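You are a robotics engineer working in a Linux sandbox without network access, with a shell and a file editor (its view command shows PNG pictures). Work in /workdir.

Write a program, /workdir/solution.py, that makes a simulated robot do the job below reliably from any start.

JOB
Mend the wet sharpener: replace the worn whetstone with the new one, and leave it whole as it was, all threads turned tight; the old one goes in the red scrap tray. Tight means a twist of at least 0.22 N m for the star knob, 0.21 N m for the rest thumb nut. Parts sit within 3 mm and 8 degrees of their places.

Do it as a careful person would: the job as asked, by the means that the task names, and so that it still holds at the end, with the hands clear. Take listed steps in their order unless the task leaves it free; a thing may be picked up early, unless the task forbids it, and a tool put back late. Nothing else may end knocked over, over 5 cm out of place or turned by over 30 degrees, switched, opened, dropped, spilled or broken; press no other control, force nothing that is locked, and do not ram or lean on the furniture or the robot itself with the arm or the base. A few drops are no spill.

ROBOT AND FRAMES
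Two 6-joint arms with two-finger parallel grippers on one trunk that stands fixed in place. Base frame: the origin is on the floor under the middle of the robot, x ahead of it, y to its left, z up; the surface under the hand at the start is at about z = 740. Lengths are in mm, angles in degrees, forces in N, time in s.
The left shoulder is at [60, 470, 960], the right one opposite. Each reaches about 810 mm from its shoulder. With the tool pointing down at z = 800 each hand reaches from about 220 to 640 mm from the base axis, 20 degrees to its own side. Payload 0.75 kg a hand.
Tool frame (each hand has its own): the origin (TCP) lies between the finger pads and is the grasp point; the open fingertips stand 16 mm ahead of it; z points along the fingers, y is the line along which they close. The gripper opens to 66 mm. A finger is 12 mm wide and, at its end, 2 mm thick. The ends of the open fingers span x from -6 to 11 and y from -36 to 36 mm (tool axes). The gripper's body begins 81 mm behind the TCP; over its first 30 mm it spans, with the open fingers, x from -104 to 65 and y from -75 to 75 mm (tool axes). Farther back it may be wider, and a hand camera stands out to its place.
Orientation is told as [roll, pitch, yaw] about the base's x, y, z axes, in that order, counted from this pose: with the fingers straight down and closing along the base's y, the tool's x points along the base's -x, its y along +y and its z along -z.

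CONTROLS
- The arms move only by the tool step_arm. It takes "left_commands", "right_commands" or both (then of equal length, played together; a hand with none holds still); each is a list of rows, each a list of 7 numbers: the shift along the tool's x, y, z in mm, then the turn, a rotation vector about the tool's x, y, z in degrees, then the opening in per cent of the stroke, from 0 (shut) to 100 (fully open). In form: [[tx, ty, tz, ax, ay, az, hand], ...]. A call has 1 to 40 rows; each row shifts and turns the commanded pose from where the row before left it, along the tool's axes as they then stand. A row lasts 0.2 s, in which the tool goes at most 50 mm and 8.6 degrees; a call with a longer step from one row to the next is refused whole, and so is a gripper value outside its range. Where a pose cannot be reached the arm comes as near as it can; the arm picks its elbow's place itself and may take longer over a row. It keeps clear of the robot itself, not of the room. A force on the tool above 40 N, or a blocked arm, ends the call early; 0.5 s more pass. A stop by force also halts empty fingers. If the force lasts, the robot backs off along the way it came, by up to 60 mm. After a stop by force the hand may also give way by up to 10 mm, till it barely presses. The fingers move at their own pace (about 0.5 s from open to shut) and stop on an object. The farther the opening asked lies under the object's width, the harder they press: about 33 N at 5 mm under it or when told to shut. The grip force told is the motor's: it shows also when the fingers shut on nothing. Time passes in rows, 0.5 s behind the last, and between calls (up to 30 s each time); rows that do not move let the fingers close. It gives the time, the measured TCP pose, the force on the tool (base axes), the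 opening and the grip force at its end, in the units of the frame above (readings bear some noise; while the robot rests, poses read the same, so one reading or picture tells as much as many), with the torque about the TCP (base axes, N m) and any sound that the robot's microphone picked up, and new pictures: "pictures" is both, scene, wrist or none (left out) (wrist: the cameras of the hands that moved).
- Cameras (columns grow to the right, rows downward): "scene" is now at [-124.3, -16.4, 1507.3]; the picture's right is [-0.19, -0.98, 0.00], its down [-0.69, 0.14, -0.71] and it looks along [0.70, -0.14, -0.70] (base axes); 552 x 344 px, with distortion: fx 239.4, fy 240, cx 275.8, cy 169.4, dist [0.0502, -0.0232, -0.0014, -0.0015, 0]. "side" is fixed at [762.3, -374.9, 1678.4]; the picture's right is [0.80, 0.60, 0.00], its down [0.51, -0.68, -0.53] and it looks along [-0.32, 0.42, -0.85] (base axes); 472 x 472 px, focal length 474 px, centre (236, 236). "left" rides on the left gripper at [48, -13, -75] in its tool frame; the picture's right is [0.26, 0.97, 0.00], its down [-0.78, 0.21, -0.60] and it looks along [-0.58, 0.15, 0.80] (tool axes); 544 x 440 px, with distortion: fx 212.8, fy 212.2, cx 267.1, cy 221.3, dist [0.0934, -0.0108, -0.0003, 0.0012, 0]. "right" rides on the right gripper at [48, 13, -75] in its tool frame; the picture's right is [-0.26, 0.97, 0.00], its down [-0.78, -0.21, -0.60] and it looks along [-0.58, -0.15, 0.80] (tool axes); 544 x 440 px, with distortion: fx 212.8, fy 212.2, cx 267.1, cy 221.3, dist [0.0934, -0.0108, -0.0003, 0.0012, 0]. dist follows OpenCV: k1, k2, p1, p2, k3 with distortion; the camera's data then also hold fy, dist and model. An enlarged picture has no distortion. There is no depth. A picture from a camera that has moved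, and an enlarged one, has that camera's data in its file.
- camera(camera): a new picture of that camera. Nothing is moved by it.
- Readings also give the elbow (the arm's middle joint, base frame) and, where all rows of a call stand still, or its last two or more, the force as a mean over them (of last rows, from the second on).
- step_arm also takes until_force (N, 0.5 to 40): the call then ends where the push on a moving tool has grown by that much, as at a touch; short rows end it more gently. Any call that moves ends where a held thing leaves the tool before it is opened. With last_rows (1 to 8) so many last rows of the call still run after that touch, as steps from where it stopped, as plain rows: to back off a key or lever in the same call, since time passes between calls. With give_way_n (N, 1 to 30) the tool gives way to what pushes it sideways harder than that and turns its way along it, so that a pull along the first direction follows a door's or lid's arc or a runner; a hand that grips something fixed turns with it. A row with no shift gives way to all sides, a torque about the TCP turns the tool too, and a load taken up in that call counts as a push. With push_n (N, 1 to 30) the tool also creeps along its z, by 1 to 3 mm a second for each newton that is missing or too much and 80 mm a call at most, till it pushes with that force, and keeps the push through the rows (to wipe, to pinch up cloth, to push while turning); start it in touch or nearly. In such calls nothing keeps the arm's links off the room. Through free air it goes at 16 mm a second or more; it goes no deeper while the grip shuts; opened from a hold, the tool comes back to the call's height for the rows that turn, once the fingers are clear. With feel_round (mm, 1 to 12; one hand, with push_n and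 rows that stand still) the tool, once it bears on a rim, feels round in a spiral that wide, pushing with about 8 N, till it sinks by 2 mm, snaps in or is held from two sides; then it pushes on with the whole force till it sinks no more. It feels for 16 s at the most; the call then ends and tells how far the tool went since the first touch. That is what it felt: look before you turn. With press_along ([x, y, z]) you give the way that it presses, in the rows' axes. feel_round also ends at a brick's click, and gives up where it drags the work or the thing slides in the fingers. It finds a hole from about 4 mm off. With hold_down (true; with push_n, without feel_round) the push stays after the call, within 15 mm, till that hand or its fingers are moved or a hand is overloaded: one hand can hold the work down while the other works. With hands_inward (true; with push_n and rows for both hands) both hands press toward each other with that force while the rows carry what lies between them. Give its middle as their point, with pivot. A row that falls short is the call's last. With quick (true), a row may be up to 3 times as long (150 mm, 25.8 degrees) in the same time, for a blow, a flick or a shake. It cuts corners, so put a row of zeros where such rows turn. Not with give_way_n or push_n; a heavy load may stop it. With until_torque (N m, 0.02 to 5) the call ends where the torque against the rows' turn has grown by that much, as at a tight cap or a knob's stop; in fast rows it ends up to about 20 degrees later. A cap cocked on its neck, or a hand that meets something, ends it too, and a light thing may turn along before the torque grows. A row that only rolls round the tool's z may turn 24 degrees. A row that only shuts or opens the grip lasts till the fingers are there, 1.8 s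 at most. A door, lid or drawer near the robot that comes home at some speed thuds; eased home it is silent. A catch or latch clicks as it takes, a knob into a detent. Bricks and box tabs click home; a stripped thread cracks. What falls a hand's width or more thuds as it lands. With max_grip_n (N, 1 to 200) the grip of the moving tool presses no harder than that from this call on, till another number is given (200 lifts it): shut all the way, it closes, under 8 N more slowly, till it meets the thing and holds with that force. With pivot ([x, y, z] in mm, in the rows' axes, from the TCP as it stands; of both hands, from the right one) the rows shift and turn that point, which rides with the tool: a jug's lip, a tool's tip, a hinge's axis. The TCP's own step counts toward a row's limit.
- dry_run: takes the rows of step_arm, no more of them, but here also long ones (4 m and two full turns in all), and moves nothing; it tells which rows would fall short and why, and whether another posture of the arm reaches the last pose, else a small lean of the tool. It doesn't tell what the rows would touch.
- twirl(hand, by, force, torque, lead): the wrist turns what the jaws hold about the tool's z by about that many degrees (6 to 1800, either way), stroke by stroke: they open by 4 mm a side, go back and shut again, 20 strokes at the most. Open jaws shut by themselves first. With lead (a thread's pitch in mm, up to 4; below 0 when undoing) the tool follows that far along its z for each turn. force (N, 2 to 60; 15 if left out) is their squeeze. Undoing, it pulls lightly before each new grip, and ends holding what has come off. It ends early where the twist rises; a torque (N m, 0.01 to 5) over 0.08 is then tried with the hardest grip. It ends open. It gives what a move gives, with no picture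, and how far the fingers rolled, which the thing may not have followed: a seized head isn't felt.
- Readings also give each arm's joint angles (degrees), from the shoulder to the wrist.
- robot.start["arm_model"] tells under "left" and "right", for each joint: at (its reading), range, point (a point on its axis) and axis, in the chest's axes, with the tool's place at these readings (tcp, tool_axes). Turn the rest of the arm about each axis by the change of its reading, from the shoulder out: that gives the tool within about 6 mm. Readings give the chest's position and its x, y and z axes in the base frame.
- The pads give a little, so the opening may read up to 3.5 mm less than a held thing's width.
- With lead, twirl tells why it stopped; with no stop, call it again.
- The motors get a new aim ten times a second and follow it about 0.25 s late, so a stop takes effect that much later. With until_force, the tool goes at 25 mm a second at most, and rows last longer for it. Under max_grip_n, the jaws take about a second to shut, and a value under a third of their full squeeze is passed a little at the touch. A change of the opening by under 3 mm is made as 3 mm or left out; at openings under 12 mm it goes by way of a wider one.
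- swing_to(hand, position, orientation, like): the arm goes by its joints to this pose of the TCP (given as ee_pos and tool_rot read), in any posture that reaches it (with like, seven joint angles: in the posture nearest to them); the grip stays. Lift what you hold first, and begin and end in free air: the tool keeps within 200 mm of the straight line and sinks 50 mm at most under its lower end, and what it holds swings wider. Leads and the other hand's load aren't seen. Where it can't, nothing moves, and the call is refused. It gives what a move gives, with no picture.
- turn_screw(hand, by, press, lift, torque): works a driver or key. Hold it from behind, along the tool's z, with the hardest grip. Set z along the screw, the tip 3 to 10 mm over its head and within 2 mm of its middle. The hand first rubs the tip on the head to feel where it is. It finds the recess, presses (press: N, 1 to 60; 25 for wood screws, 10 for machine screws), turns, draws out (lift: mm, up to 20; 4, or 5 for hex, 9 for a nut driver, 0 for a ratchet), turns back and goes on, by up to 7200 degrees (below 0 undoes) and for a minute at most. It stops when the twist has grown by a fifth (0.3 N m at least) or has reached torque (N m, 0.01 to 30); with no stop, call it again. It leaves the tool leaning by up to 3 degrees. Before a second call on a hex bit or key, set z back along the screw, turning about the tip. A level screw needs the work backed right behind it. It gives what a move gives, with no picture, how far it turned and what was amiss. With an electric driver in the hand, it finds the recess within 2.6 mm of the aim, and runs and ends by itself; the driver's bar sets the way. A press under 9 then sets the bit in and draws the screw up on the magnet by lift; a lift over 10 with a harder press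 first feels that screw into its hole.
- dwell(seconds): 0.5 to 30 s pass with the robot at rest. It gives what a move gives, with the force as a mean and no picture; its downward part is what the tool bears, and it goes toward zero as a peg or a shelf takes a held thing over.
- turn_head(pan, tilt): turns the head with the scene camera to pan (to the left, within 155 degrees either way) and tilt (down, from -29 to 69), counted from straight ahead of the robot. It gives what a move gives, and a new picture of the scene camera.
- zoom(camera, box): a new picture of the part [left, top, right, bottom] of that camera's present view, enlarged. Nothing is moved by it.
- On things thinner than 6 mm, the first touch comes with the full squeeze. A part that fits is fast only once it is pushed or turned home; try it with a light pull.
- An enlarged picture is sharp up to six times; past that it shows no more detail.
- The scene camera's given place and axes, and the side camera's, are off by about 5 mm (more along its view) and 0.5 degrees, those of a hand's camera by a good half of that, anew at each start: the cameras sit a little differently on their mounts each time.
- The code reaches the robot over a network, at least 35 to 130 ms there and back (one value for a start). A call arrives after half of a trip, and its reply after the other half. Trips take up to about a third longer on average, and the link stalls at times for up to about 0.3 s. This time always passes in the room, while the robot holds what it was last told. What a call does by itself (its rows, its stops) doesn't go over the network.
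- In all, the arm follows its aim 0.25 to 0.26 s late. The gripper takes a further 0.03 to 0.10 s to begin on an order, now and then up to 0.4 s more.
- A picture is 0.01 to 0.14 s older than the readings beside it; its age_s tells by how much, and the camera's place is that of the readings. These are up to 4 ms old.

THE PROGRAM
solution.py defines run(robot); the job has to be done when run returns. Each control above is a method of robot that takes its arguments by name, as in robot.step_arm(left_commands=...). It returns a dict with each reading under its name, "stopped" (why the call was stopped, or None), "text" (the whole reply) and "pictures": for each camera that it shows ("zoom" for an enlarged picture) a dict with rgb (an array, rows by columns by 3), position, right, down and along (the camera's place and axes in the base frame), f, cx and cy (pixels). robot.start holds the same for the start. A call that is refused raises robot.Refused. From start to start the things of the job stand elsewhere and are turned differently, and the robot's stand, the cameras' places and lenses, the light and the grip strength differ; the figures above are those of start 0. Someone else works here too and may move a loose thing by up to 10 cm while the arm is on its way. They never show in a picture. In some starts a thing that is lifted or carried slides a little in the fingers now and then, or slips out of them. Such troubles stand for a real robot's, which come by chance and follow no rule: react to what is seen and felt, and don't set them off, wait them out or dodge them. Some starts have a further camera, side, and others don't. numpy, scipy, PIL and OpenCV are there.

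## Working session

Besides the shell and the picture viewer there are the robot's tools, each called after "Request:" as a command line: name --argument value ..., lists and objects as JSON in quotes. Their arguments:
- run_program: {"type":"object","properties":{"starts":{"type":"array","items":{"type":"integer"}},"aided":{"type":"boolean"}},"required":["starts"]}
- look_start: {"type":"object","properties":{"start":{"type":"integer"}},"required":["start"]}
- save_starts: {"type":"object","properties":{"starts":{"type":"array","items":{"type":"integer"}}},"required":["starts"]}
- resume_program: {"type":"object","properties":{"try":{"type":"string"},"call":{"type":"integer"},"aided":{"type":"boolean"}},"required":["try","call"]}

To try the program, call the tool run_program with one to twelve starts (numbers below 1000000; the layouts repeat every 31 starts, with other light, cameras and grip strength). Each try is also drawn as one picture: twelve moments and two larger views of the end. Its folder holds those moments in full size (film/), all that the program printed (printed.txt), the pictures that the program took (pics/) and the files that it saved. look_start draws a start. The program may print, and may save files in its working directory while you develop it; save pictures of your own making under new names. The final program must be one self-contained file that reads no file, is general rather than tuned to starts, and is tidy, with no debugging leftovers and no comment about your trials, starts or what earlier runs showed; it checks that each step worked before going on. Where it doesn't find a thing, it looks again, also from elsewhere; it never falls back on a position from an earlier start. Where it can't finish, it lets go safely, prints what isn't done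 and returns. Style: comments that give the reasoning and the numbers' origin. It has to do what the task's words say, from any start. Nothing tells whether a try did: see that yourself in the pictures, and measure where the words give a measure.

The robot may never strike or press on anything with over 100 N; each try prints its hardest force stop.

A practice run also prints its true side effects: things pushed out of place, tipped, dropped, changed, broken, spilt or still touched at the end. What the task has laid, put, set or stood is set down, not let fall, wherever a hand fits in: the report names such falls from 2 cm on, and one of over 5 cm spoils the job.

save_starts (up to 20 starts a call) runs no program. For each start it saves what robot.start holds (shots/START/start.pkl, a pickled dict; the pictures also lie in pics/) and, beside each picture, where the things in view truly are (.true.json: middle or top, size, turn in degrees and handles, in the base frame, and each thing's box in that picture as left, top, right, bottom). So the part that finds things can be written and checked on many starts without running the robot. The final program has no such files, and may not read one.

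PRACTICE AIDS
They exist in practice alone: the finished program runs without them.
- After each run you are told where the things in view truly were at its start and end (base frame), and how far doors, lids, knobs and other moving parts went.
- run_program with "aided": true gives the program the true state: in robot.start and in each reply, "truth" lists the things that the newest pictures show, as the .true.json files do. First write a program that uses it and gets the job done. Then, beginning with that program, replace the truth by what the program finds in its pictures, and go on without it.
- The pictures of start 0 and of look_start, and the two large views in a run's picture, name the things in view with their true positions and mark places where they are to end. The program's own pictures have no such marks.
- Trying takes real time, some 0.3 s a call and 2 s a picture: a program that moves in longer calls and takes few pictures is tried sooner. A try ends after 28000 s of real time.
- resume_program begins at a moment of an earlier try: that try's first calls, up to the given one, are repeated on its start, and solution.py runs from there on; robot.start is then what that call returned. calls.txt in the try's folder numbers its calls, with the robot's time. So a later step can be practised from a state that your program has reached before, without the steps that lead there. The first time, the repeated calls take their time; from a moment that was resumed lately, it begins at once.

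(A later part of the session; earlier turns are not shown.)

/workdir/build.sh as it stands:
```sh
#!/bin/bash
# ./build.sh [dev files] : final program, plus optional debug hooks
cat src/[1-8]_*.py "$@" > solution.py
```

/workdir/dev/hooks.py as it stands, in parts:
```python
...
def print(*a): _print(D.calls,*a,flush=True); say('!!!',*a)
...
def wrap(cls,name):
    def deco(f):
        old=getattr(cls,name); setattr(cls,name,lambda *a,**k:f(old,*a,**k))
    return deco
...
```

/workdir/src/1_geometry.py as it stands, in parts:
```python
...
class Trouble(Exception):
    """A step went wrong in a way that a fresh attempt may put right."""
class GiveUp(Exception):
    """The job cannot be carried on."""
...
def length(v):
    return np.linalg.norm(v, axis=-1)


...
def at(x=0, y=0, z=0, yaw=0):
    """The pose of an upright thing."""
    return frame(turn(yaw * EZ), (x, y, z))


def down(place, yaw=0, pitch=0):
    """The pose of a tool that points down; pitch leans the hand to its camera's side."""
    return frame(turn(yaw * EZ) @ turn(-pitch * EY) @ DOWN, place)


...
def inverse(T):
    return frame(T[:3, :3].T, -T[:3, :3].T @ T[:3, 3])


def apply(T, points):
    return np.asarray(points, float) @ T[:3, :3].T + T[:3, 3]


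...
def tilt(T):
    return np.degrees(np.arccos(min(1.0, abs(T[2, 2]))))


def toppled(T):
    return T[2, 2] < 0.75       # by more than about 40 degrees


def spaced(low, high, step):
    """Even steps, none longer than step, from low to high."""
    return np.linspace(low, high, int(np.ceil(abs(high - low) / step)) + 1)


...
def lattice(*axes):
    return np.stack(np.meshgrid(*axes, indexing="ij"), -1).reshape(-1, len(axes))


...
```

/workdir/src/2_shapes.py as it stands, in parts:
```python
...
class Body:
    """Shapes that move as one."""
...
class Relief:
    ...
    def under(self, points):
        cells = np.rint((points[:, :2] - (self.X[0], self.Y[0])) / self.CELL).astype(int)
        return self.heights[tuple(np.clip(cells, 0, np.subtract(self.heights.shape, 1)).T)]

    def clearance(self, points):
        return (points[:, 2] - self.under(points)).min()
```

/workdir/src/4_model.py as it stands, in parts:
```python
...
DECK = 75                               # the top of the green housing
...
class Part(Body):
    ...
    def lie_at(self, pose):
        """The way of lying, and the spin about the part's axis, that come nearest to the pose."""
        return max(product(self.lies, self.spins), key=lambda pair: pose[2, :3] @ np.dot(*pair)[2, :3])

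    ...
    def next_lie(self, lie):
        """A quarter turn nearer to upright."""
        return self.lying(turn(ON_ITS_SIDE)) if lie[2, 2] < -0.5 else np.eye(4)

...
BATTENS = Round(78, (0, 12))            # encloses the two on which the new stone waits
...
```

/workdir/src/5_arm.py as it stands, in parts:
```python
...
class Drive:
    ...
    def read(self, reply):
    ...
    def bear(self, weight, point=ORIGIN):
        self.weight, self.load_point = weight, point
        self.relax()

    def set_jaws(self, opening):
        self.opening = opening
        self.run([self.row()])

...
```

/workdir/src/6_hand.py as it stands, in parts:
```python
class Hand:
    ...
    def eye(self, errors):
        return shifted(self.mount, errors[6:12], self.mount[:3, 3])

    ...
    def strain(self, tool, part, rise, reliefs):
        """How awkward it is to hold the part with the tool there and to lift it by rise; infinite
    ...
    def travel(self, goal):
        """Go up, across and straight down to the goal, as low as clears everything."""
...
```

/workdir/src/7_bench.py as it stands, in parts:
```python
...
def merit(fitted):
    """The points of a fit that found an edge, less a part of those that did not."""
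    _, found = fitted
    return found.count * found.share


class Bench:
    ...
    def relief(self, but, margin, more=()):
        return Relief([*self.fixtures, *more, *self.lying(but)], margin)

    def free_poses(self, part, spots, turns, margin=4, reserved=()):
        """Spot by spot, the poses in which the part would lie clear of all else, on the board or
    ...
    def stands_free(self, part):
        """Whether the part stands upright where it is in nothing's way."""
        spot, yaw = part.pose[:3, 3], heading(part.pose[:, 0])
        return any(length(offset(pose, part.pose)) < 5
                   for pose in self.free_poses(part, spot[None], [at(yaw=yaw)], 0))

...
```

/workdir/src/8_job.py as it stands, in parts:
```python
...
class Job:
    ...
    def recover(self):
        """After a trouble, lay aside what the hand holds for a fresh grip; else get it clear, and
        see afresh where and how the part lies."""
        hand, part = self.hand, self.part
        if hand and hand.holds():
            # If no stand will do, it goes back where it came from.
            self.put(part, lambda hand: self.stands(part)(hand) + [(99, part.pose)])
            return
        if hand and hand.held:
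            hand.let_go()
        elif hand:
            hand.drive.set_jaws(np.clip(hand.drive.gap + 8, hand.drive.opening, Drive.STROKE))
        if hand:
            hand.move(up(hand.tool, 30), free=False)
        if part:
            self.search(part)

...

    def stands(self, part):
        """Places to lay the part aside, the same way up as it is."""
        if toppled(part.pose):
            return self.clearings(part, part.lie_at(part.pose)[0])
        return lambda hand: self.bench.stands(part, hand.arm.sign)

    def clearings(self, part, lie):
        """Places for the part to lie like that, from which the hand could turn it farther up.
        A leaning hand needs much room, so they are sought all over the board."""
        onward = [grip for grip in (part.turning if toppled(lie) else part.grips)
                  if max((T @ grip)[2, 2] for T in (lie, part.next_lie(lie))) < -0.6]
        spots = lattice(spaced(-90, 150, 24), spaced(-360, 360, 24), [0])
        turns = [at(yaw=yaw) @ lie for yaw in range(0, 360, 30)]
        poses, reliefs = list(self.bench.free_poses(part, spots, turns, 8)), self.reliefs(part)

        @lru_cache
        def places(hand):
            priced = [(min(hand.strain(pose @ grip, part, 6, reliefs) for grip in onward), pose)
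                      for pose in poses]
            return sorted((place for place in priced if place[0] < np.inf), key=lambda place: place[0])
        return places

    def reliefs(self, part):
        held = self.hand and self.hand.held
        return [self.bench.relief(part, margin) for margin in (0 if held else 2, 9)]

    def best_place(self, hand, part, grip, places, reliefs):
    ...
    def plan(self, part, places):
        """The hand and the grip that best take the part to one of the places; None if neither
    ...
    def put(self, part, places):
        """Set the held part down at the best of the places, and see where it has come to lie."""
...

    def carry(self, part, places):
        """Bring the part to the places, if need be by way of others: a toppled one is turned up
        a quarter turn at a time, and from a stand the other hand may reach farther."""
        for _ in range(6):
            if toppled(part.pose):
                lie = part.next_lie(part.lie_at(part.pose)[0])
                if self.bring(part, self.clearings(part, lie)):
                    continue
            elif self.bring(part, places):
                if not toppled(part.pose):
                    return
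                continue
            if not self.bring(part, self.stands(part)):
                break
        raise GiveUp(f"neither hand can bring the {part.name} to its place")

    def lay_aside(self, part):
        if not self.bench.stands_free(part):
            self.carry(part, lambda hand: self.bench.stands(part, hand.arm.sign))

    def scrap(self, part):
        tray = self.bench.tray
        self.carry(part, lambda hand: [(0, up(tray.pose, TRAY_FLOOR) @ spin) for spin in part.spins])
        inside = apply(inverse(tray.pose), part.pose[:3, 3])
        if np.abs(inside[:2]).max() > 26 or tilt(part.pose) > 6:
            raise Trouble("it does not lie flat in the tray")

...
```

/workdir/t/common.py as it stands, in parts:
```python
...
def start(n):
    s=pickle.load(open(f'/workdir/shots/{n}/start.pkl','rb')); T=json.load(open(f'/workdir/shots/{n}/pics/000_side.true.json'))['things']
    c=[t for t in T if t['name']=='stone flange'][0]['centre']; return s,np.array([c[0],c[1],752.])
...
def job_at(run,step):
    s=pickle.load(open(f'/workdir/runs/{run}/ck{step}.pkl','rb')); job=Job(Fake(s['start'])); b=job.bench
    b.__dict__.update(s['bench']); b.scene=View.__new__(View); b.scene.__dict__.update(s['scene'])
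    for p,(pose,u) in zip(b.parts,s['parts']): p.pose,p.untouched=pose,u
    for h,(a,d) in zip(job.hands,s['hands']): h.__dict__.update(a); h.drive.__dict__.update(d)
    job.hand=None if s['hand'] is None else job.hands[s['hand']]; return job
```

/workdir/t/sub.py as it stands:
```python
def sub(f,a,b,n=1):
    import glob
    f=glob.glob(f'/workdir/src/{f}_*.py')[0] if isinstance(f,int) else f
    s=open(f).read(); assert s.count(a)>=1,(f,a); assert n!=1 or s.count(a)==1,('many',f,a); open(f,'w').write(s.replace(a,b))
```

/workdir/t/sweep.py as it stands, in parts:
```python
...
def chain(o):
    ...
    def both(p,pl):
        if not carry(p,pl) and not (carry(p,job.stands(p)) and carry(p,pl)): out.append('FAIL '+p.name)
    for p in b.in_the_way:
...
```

```bash
cd /workdir; cat > dev/drop.py <<'E'

# forced drops, to practise the recovery
D.todo=None
@wrap(Job,'approach')
def _(old,job,part,places):
    h=job.hand; b=job.bench
    if D.todo is None:
        D.rng=np.random.default_rng(int(abs(np.sum(D.start['left_ee_pos'])+np.sum(D.start['right_ee_pos']))*10)+SEED)
        D.todo={n for n,p in DROPS.items() if D.rng.random()<p}; say('DROPS',D.todo)
    if part.name not in D.todo: return old(job,part,places)
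    D.todo.discard(part.name); r=D.rng; rel=job.reliefs(part); s=h.arm.sign
    for _ in range(3000):
        spot=np.array([r.uniform(-90,20),s*r.uniform(60,330),0]); pitch=r.choice(PITCHES.get(part.name,[0]))
        ground=b.relief(part,30).under(spot[None])[0]
        if ground>DECK+20: continue
        tool=down(spot+(0,0,ground+r.uniform(*HEIGHTS.get(part.name,(40,110)))),r.uniform(-180,180),pitch)
        pts=apply(tool@h.inhand,part.points)
        if h.strain(tool,part,0,rel)<12 and rel[1].clearance(pts)>15: break
    h.travel(tool); h.drive.set_jaws(66); say('DROPPED',part.name,tool[:3,3],pitch); h.drive.bear(0); h.drive.robot.dwell(seconds=1)
    raise Trouble('forced drop')
@wrap(Job,'plan')
def _(old,job,part,places):
    t=_time.process_time(); c=old(job,part,places)
    if toppled(part.pose) or c is None or _time.process_time()-t>3: say('  plan',part.name,'cpu',round(_time.process_time()-t),'lie',part.pose[2,:3],c and (c[0].drive.side,(part.pose@c[1])[:3,2],c[1][:3,2]))
    return c
@wrap(Bench,'candidates')
def _(old,b,view,part,centre,span,*a):
    t=_time.process_time(); f=old(b,view,part,centre,span,*a); seen=[]
    for pose,m in f:
        if len(seen)<3 and not any(abs(pose[2,2]-p[2,2])<.3 and length((pose-p)[:3,3])<6 for p,_ in seen): seen.append((pose,m))
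    if part.name not in('scrap tray','new stone') or part.pose is None or span[0]<100: say('  cands',part.name,'cpu',round(_time.process_time()-t),[(round(merit(s)),round(float(s[1].share),2),s[0][:3,3].round().tolist(),round(np.degrees(np.arccos(np.clip(s[0][2,2],-1,1))))) for s in seen],'TRUE',[((np.array(t['centre'])-D.origin).round().tolist(),t['tilt']) for t in D.truth if t['name']==NAMES[part.name] and 'centre' in t])
    return f
E
cat > dev/opt.py <<'E'
UNTIL=11; VERB=0; SEED=0
DROPS={'drip feeder':.35,'left thumb nut':.9,'right thumb nut':.6,'star knob':.8,'stone flange':.5,'tool rest':.3}
PITCHES={'drip feeder':[20,40],'left thumb nut':[0,30,45],'right thumb nut':[0,30,45],'star knob':[0,30,45],'stone flange':[0,10]}
HEIGHTS={'drip feeder':(70,130)}
E
cat > t/turnplan.py <<'E'
# plans for toppled parts
exec(open('/workdir/t/common.py').read())
rng=np.random.default_rng(int(sys.argv[2]))
for k in range(int(sys.argv[3])):
    run=rng.choice(['031_start53','031_start55','031_start57','031_start58','031_start60','031_start61','031_start62']); job=job_at(run,{'nut':6,'knob':10,'feeder':6}[sys.argv[1]]+rng.integers(0,2)); b=job.bench
    b.fixtures.append(Body([BATTENS],at(85,275))); p={'nut':b.nuts[0],'knob':b.knob,'feeder':b.feeder}[sys.argv[1]]; p.untouched=p.threaded=False
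    lie=p.lies[rng.integers(1,len(p.lies))]
    while True:
        f=list(b.free_poses(p,np.array([[rng.uniform(-110,100),rng.uniform(-370,370),0]]),[at(yaw=rng.uniform(0,360))@lie],1))
        if f: break
    p.pose=f[0]; out=[f'{run} o{(-b.robot_base[:2,3]).round()} at {p.pose[:3,3].round()} axis {p.pose[:3,2].round(1)}']; t0=time.time()
    def bring(part,places):
        c=job.plan(part,places)
        if c is None: out.append('none'); return False
        h,g=c; job.hand=h; a=part.pose@g; g=g@at(*rng.normal(0,.7,3)); h.held=part; h.inhand=inverse(g); pr,place=job.best_place(h,part,g,places(h),job.reliefs(part)); h.held=None
        if place is None: out.append('NOPLACE'); return False
        part.pose=at(*rng.normal(0,1,2))@place; out.append(f"{h.drive.side[0]} {tilt(a):.0f}>{tilt(place@g):.0f} to {place[:3,3].round()} up {place[2,2]:.0f}"); return True
    job.bring=bring
    try: job.carry(p,lambda h:b.stands(p,h.arm.sign))
    except GiveUp: out.append('GIVEUP')
    print(' | '.join(out),'cpu',round(time.time()-t0),flush=True)
E
export OMP_NUM_THREADS=1; (timeout 300 python t/turnplan.py knob 0 12 > /tmp/k.txt 2>&1 &); timeout 300 python t/turnplan.py nut 0 12; cat /tmp/k.txt
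```

```text
031_start61 o[ 459. -151.] at [82. 79. 91.] axis [-0. -0. -1.] | l 50>40 to [-66. 328.  13.] up 0 | l 50>40 to [-66. 360.   0.] up 1 | l 0>0 to [-92. 272.   0.] up 1 cpu 6
031_start55 o[363. -46.] at [ 96. 137.  16.] axis [-0. -0. -1.] | l 40>50 to [-42. 368.  13.] up 0 | l 40>50 to [  6. 360.   0.] up 1 | l 0>0 to [-92. 272.   0.] up 1 cpu 6
031_start57 o[466. -49.] at [-14. 227.  13.] axis [-0.1 -1.   0. ] | none | l 0>0 to [-83.  92.  88.] up 0 | l 50>40 to [-42. 336.   0.] up 1 | l 0>0 to [-92. 272.   0.] up 1 cpu 12
031_start55 o[363. -46.] at [-25. 166.  13.] axis [0.2 1.  0. ] | l 40>50 to [-66. 360.   0.] up 1 | l 0>0 to [-92. 272.   0.] up 1 cpu 3
031_start58 o[ 362. -100.] at [-108.  166.   13.] axis [0.8 0.7 0. ] | l 50>40 to [-42. 336.   0.] up 1 | l 0>0 to [-92. 272.   0.] up 1 cpu 7
031_start62 o[418.  46.] at [92. 54. 88.] axis [ 0.1 -1.   0. ] | none | none | GIVEUP cpu 1
031_start55 o[363. -46.] at [ -64. -270.   13.] axis [ 0.2 -1.   0. ] | none | r 15>0 to [ 30. -88.  88.] up 0 | r 40>50 to [ -66. -240.    0.] up 1 | r 0>0 to [ -92. -272.    0.] up 1 cpu 9
031_start62 o[418.  46.] at [-101.  239.   16.] axis [-0.  0. -1.] | l 50>40 to [-35. 268.  13.] up 0 | l 40>50 to [54. 96. 75.] up 1 | l 0>0 to [-92. 272.   0.] up 1 cpu 7
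031_start60 o[370.  58.] at [-47. 263.  13.] axis [-0.7  0.7  0. ] | none | l 0>0 to [30. 88. 88.] up 0 | l 50>40 to [-42. 264.   0.] up 1 | l 0>0 to [-92. 272.   0.] up 1 cpu 13
031_start57 o[466. -49.] at [-75. -77.  91.] axis [ 0. -0. -1.] | r 40>50 to [ -97. -212.   13.] up 0 | r 40>50 to [-90. -96.  75.] up 1 | r 0>0 to [ -92. -272.    0.] up 1 cpu 9
031_start60 o[370.  58.] at [ 16. 342.  16.] axis [ 0.  0. -1.] | l 40>50 to [-73. 236.  13.] up 0 | l 40>50 to [-66. 240.   0.] up 1 | l 0>0 to [-92. 272.   0.] up 1 cpu 10
031_start60 o[370.  58.] at [-43. 156.  16.] axis [-0.  0. -1.] | l 40>50 to [-73. 236.  13.] up 0 | l 40>50 to [-66. 240.   0.] up 1 | l 0>0 to [-92. 272.   0.] up 1 cpu 6
031_start61 o[ 459. -151.] at [82. 79. 96.] axis [-0. -0. -1.] | none | l 50>50 to [-66. 360.  21.] up -1 | l 40>50 to [-66. 370.  15.] up 0 | l 40>50 to [  6. 360.   0.] up 1 | none | none | GIVEUP cpu 13
031_start55 o[363. -46.] at [ 96. 137.  21.] axis [-0. -0. -1.] | none | l 40>40 to [-42. 336.  21.] up -1 | l 40>50 to [-42. 346.  15.] up 0 | l 40>50 to [-42. 336.   0.] up 1 | l 6>6 to [100.  80.  75.] up 1 cpu 8
031_start57 o[466. -49.] at [ 96. -93.  90.] axis [-0.8 -0.6  0. ] | r 40>50 to [ 78. -96.  75.] up 1 | r 12>12 to [100. -80.  75.] up 1 cpu 1
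031_start55 o[363. -46.] at [-61. 223.  21.] axis [ 0. -0. -1.] | l 40>50 to [-42. 346.  15.] up 0 | l 40>50 to [-18. 336.   0.] up 1 | l 6>6 to [100.  80.  75.] up 1 cpu 10
031_start60 o[370.  58.] at [ -56. -191.   21.] axis [ 0. -0. -1.] | r 40>50 to [ -85. -369.   15.] up 0 | r 40>50 to [ -90. -360.    0.] up 1 | r 6>6 to [100. -80.  75.] up 1 cpu 6
031_start57 o[466. -49.] at [-15. 306.  15.] axis [-1.  -0.3  0. ] | l 50>40 to [-18. 192.   0.] up 1 | l 12>12 to [ 68. 112.  75.] up 1 cpu 7
031_start61 o[ 459. -151.] at [ -6. 342.  15.] axis [-0.2  1.   0. ] | l 50>40 to [-90. 360.   0.] up 1 | none | none | GIVEUP cpu 8
031_start62 o[418.  46.] at [ 31. 159.  21.] axis [ 0.  0. -1.] | l 40>50 to [-100.   96.   90.] up 0 | l 40>50 to [  6. 360.   0.] up 1 | l 0>0 to [100.  80.  75.] up 1 cpu 3
031_start61 o[ 459. -151.] at [-97. 167.  21.] axis [ 0.  0. -1.] | l 50>40 to [-66. 326.  15.] up 0 | l 50>40 to [-66. 360.   0.] up 1 | none | none | GIVEUP cpu 7
031_start60 o[370.  58.] at [ -3. 214.  21.] axis [ 0.  0. -1.] | none | l 0>0 to [-90.  96.  96.] up -1 | r 50>40 to [ -95. -351.   15.] up 0 | r 50>40 to [ -66. -360.    0.] up 1 | r 6>6 to [100. -80.  75.] up 1 cpu 6
031_start53 o[420.  51.] at [-89. 144.  15.] axis [-0.2  1.   0. ] | l 40>50 to [  6. 360.   0.] up 1 | l 0>0 to [100.  80.  75.] up 1 cpu 2
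031_start62 o[418.  46.] at [  3. 183.   8.] axis [-0.7  0.4  0.5] | l 8>50 to [  6. 360.   0.] up 1 | l 0>0 to [100.  80.  75.] up 1 cpu 2
```

```bash
cd /workdir; cat > /tmp/e.py <<'E'
exec(open('/workdir/t/sub.py').read())
s=open('/workdir/src/8_job.py').read()
a=s.index('    def stands(self, part):'); b=s.index('    def reliefs(self, part):')
s=s[:a]+'''    def stands(self, part):
        return lambda hand: self.bench.stands(part, hand.arm.sign)

    def clearings(self, part, lie, places):
        """Places all over the board for the part to lie like that, priced by how well a hand
        could go on from there: to turn it farther up, or else to take it to the places."""
        reliefs, places = self.reliefs(part), lru_cache(places)
        if toppled(lie):
            onward = [(hand, grip) for hand, grip in product(self.hands, part.turning)
                      if max((T @ grip)[2, 2] for T in (lie, part.next_lie(lie))) < -0.6]
        else:
            onward = [(hand, grip) for hand, grip in product(self.hands, part.grips)
                      if self.best_place(hand, part, grip, places(hand), reliefs)[0] < np.inf]
        spots = lattice(spaced(-90, 150, 24), spaced(-360, 360, 24), [0])
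        turns = [at(yaw=yaw) @ lie for yaw in range(0, 360, 30)]
        priced = [(min(hand.strain(pose @ grip, part, 6, reliefs) for hand, grip in onward), pose)
                  for pose in self.bench.free_poses(part, spots, turns, 6) if onward]
        priced = sorted((pair for pair in priced if pair[0] < np.inf), key=lambda pair: pair[0])
        return lambda hand: priced

'''+s[b:]
a=s.index('    def carry(self, part, places):'); b=s.index('    def scrap(self, part):')
s=s[:a]+'''    def carry(self, part, places):
        """Bring the part to the places, if need be by way of others: a toppled one is turned up
        a quarter turn at a time, and from a clearing another grip or hand may reach farther."""
        for _ in range(7):
            lie = part.lie_at(part.pose)[0]
            if toppled(lie):
                if self.bring(part, self.clearings(part, part.next_lie(lie), places)):
                    continue
            elif self.bring(part, places):
                if not toppled(part.pose):
                    return
                continue
            if not self.bring(part, self.clearings(part, lie if toppled(lie) else np.eye(4), places)):
                break
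        raise GiveUp(f"neither hand can bring the {part.name} to its place")

    def lay_aside(self, part):
        if not self.bench.stands_free(part):
            self.carry(part, self.stands(part))

'''+s[b:]
s=s.replace('''            # If no stand will do, it goes back where it came from.
            self.put(part, lambda hand: self.stands(part)(hand) + [(99, part.pose)])
''','''            # If no stand will do, it goes back where it came from.
            self.put(part, lambda hand: self.stands(part)(hand) + [(99, part.pose)])
''')
open('/workdir/src/8_job.py','w').write(s)
sub('/workdir/t/sweep.py',"carry(p,job.stands(p)) and carry(p,pl)): out.append('FAIL '+p.name)","carry(p,job.clearings(p,np.eye(4),pl)) and not out.append(p.pose[:3,3].round()) and carry(p,pl)): out.append('FAIL '+p.name)")
E
python /tmp/e.py; export OMP_NUM_THREADS=1; (timeout 300 python t/turnplan.py knob 0 12 > /tmp/k.txt 2>&1 &); time timeout 280 python t/sweep.py "[(415,-150),(465,-150),(465,-100)]" "[(0,0,0),(10,-10,0),(-10,10,0),(10,10,0),(-10,-10,0)]"; sleep 30; cat /tmp/k.txt
```

```text
(415, -150) (0, 0, 0) ['right thumb nut r s415 $11', 'new stone l s602 $16']
(415, -150) (10, -10, 0) ['right thumb nut r s416 $11', '(new stone: relay)', array([-68., 216.,   0.])]
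(415, -150) (-10, 10, 0) ['right thumb nut r s413 $11']
(415, -150) (10, 10, 0) ['right thumb nut r s426 $13', 'new stone l s599 $13']
(415, -150) (-10, -10, 0) ['right thumb nut r s401 $11', '(new stone: relay)', array([-66., 217.,   0.])]
(465, -150) (0, 0, 0) ['right thumb nut r s452 $11', '(new stone: relay)', 'new stone l s507 $8', array([-66., 240.,   0.])]
(465, -150) (10, -10, 0) ['right thumb nut r s455 $11', '(new stone: relay)', array([-64., 240.,   0.])]
(465, -150) (-10, 10, 0) ['right thumb nut r s450 $11', '(new stone: relay)', 'new stone l s493 $8', array([-65., 240.,   0.])]
(465, -150) (10, 10, 0) ['right thumb nut r s466 $11', '(new stone: relay)', 'new stone l s551 $9', array([-65., 191.,   0.])]
(465, -150) (-10, -10, 0) ['right thumb nut r s440 $11', '(new stone: relay)', array([-66., 215.,   0.])]
(465, -100) (0, 0, 0) ['right thumb nut r s480 $11']
(465, -100) (10, -10, 0) ['right thumb nut r s482 $11', 'new stone l s600 $14']
(465, -100) (-10, 10, 0) []
(465, -100) (10, 10, 0) []
(465, -100) (-10, -10, 0) ['right thumb nut r s465 $11']
031_start61 o[ 459. -151.] at [82. 79. 96.] axis [-0. -0. -1.] | none | l 50>50 to [-66. 360.  21.] up -1 | l 40>50 to [-66. 370.  15.] up 0 | l 40>50 to [-90. 192.   0.] up 1 | r 12>12 to [100. -80.  75.] up 1 cpu 10
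031_start55 o[363. -46.] at [-90. 162.   8.] axis [0.8 0.1 0.5] | none | none | GIVEUP cpu 8
031_start57 o[466. -49.] at [  88. -100.   96.] axis [ 0.  0. -1.] | r 40>50 to [ -99. -211.   15.] up 0 | r 40>50 to [ 78. -96.  75.] up 1 | r 12>12 to [100. -80.  75.] up 1 cpu 9
031_start58 o[ 362. -100.] at [-78. 166.   8.] axis [-0.8  0.4  0.5] | l 18>40 to [-18. 192.   0.] up 1 | l 12>12 to [96. 88. 75.] up 1 cpu 5
031_start57 o[466. -49.] at [ -8. 321.   8.] axis [-0.8 -0.2  0.5] | l 18>40 to [-90. 360.   0.] up 1 | l 12>12 to [ 64. 104.  75.] up 1 cpu 6
031_start61 o[ 459. -151.] at [-31. 228.  15.] axis [0.7 0.7 0. ] | l 40>50 to [-90.  96.  75.] up 1 | r 0>0 to [100. -80.  75.] up 1 cpu 3
031_start61 o[ 459. -151.] at [  24. -176.    8.] axis [0.2 0.8 0.5] | none | none | GIVEUP cpu 4
031_start61 o[ 459. -151.] at [-75. 273.   8.] axis [-0.8 -0.3  0.5] | l 18>40 to [-90.  96.  75.] up 1 | r 0>0 to [100. -80.  75.] up 1 cpu 3
031_start60 o[370.  58.] at [ -44. -235.   21.] axis [ 0. -0. -1.] | r 0>90 to [-100.  -96.   90.] up 0 | r 40>50 to [ -66. -360.    0.] up 1 | r 6>6 to [100. -80.  75.] up 1 cpu 8
031_start62 o[418.  46.] at [107.  53.  90.] axis [-1. -0.  0.] | none | none | GIVEUP cpu 6
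031_start58 o[ 362. -100.] at [ 24. 346.   8.] axis [-0.8 -0.4  0.5] | none | none | GIVEUP cpu 7
031_start62 o[418.  46.] at [ -83. -316.   21.] axis [ 0.  0. -1.] | r 40>50 to [ -85. -369.   15.] up 0 | r 40>50 to [ -90. -360.    0.] up 1 | r 12>12 to [100. -80.  75.] up 1 cpu 7
real	1m32.414s
user	1m31.430s
sys	0m0.159s
```

```bash
cd /workdir; ./build.sh dev/hooks.py dev/drop.py dev/opt.py; python -c "import solution"
```

```text
(no output)
```

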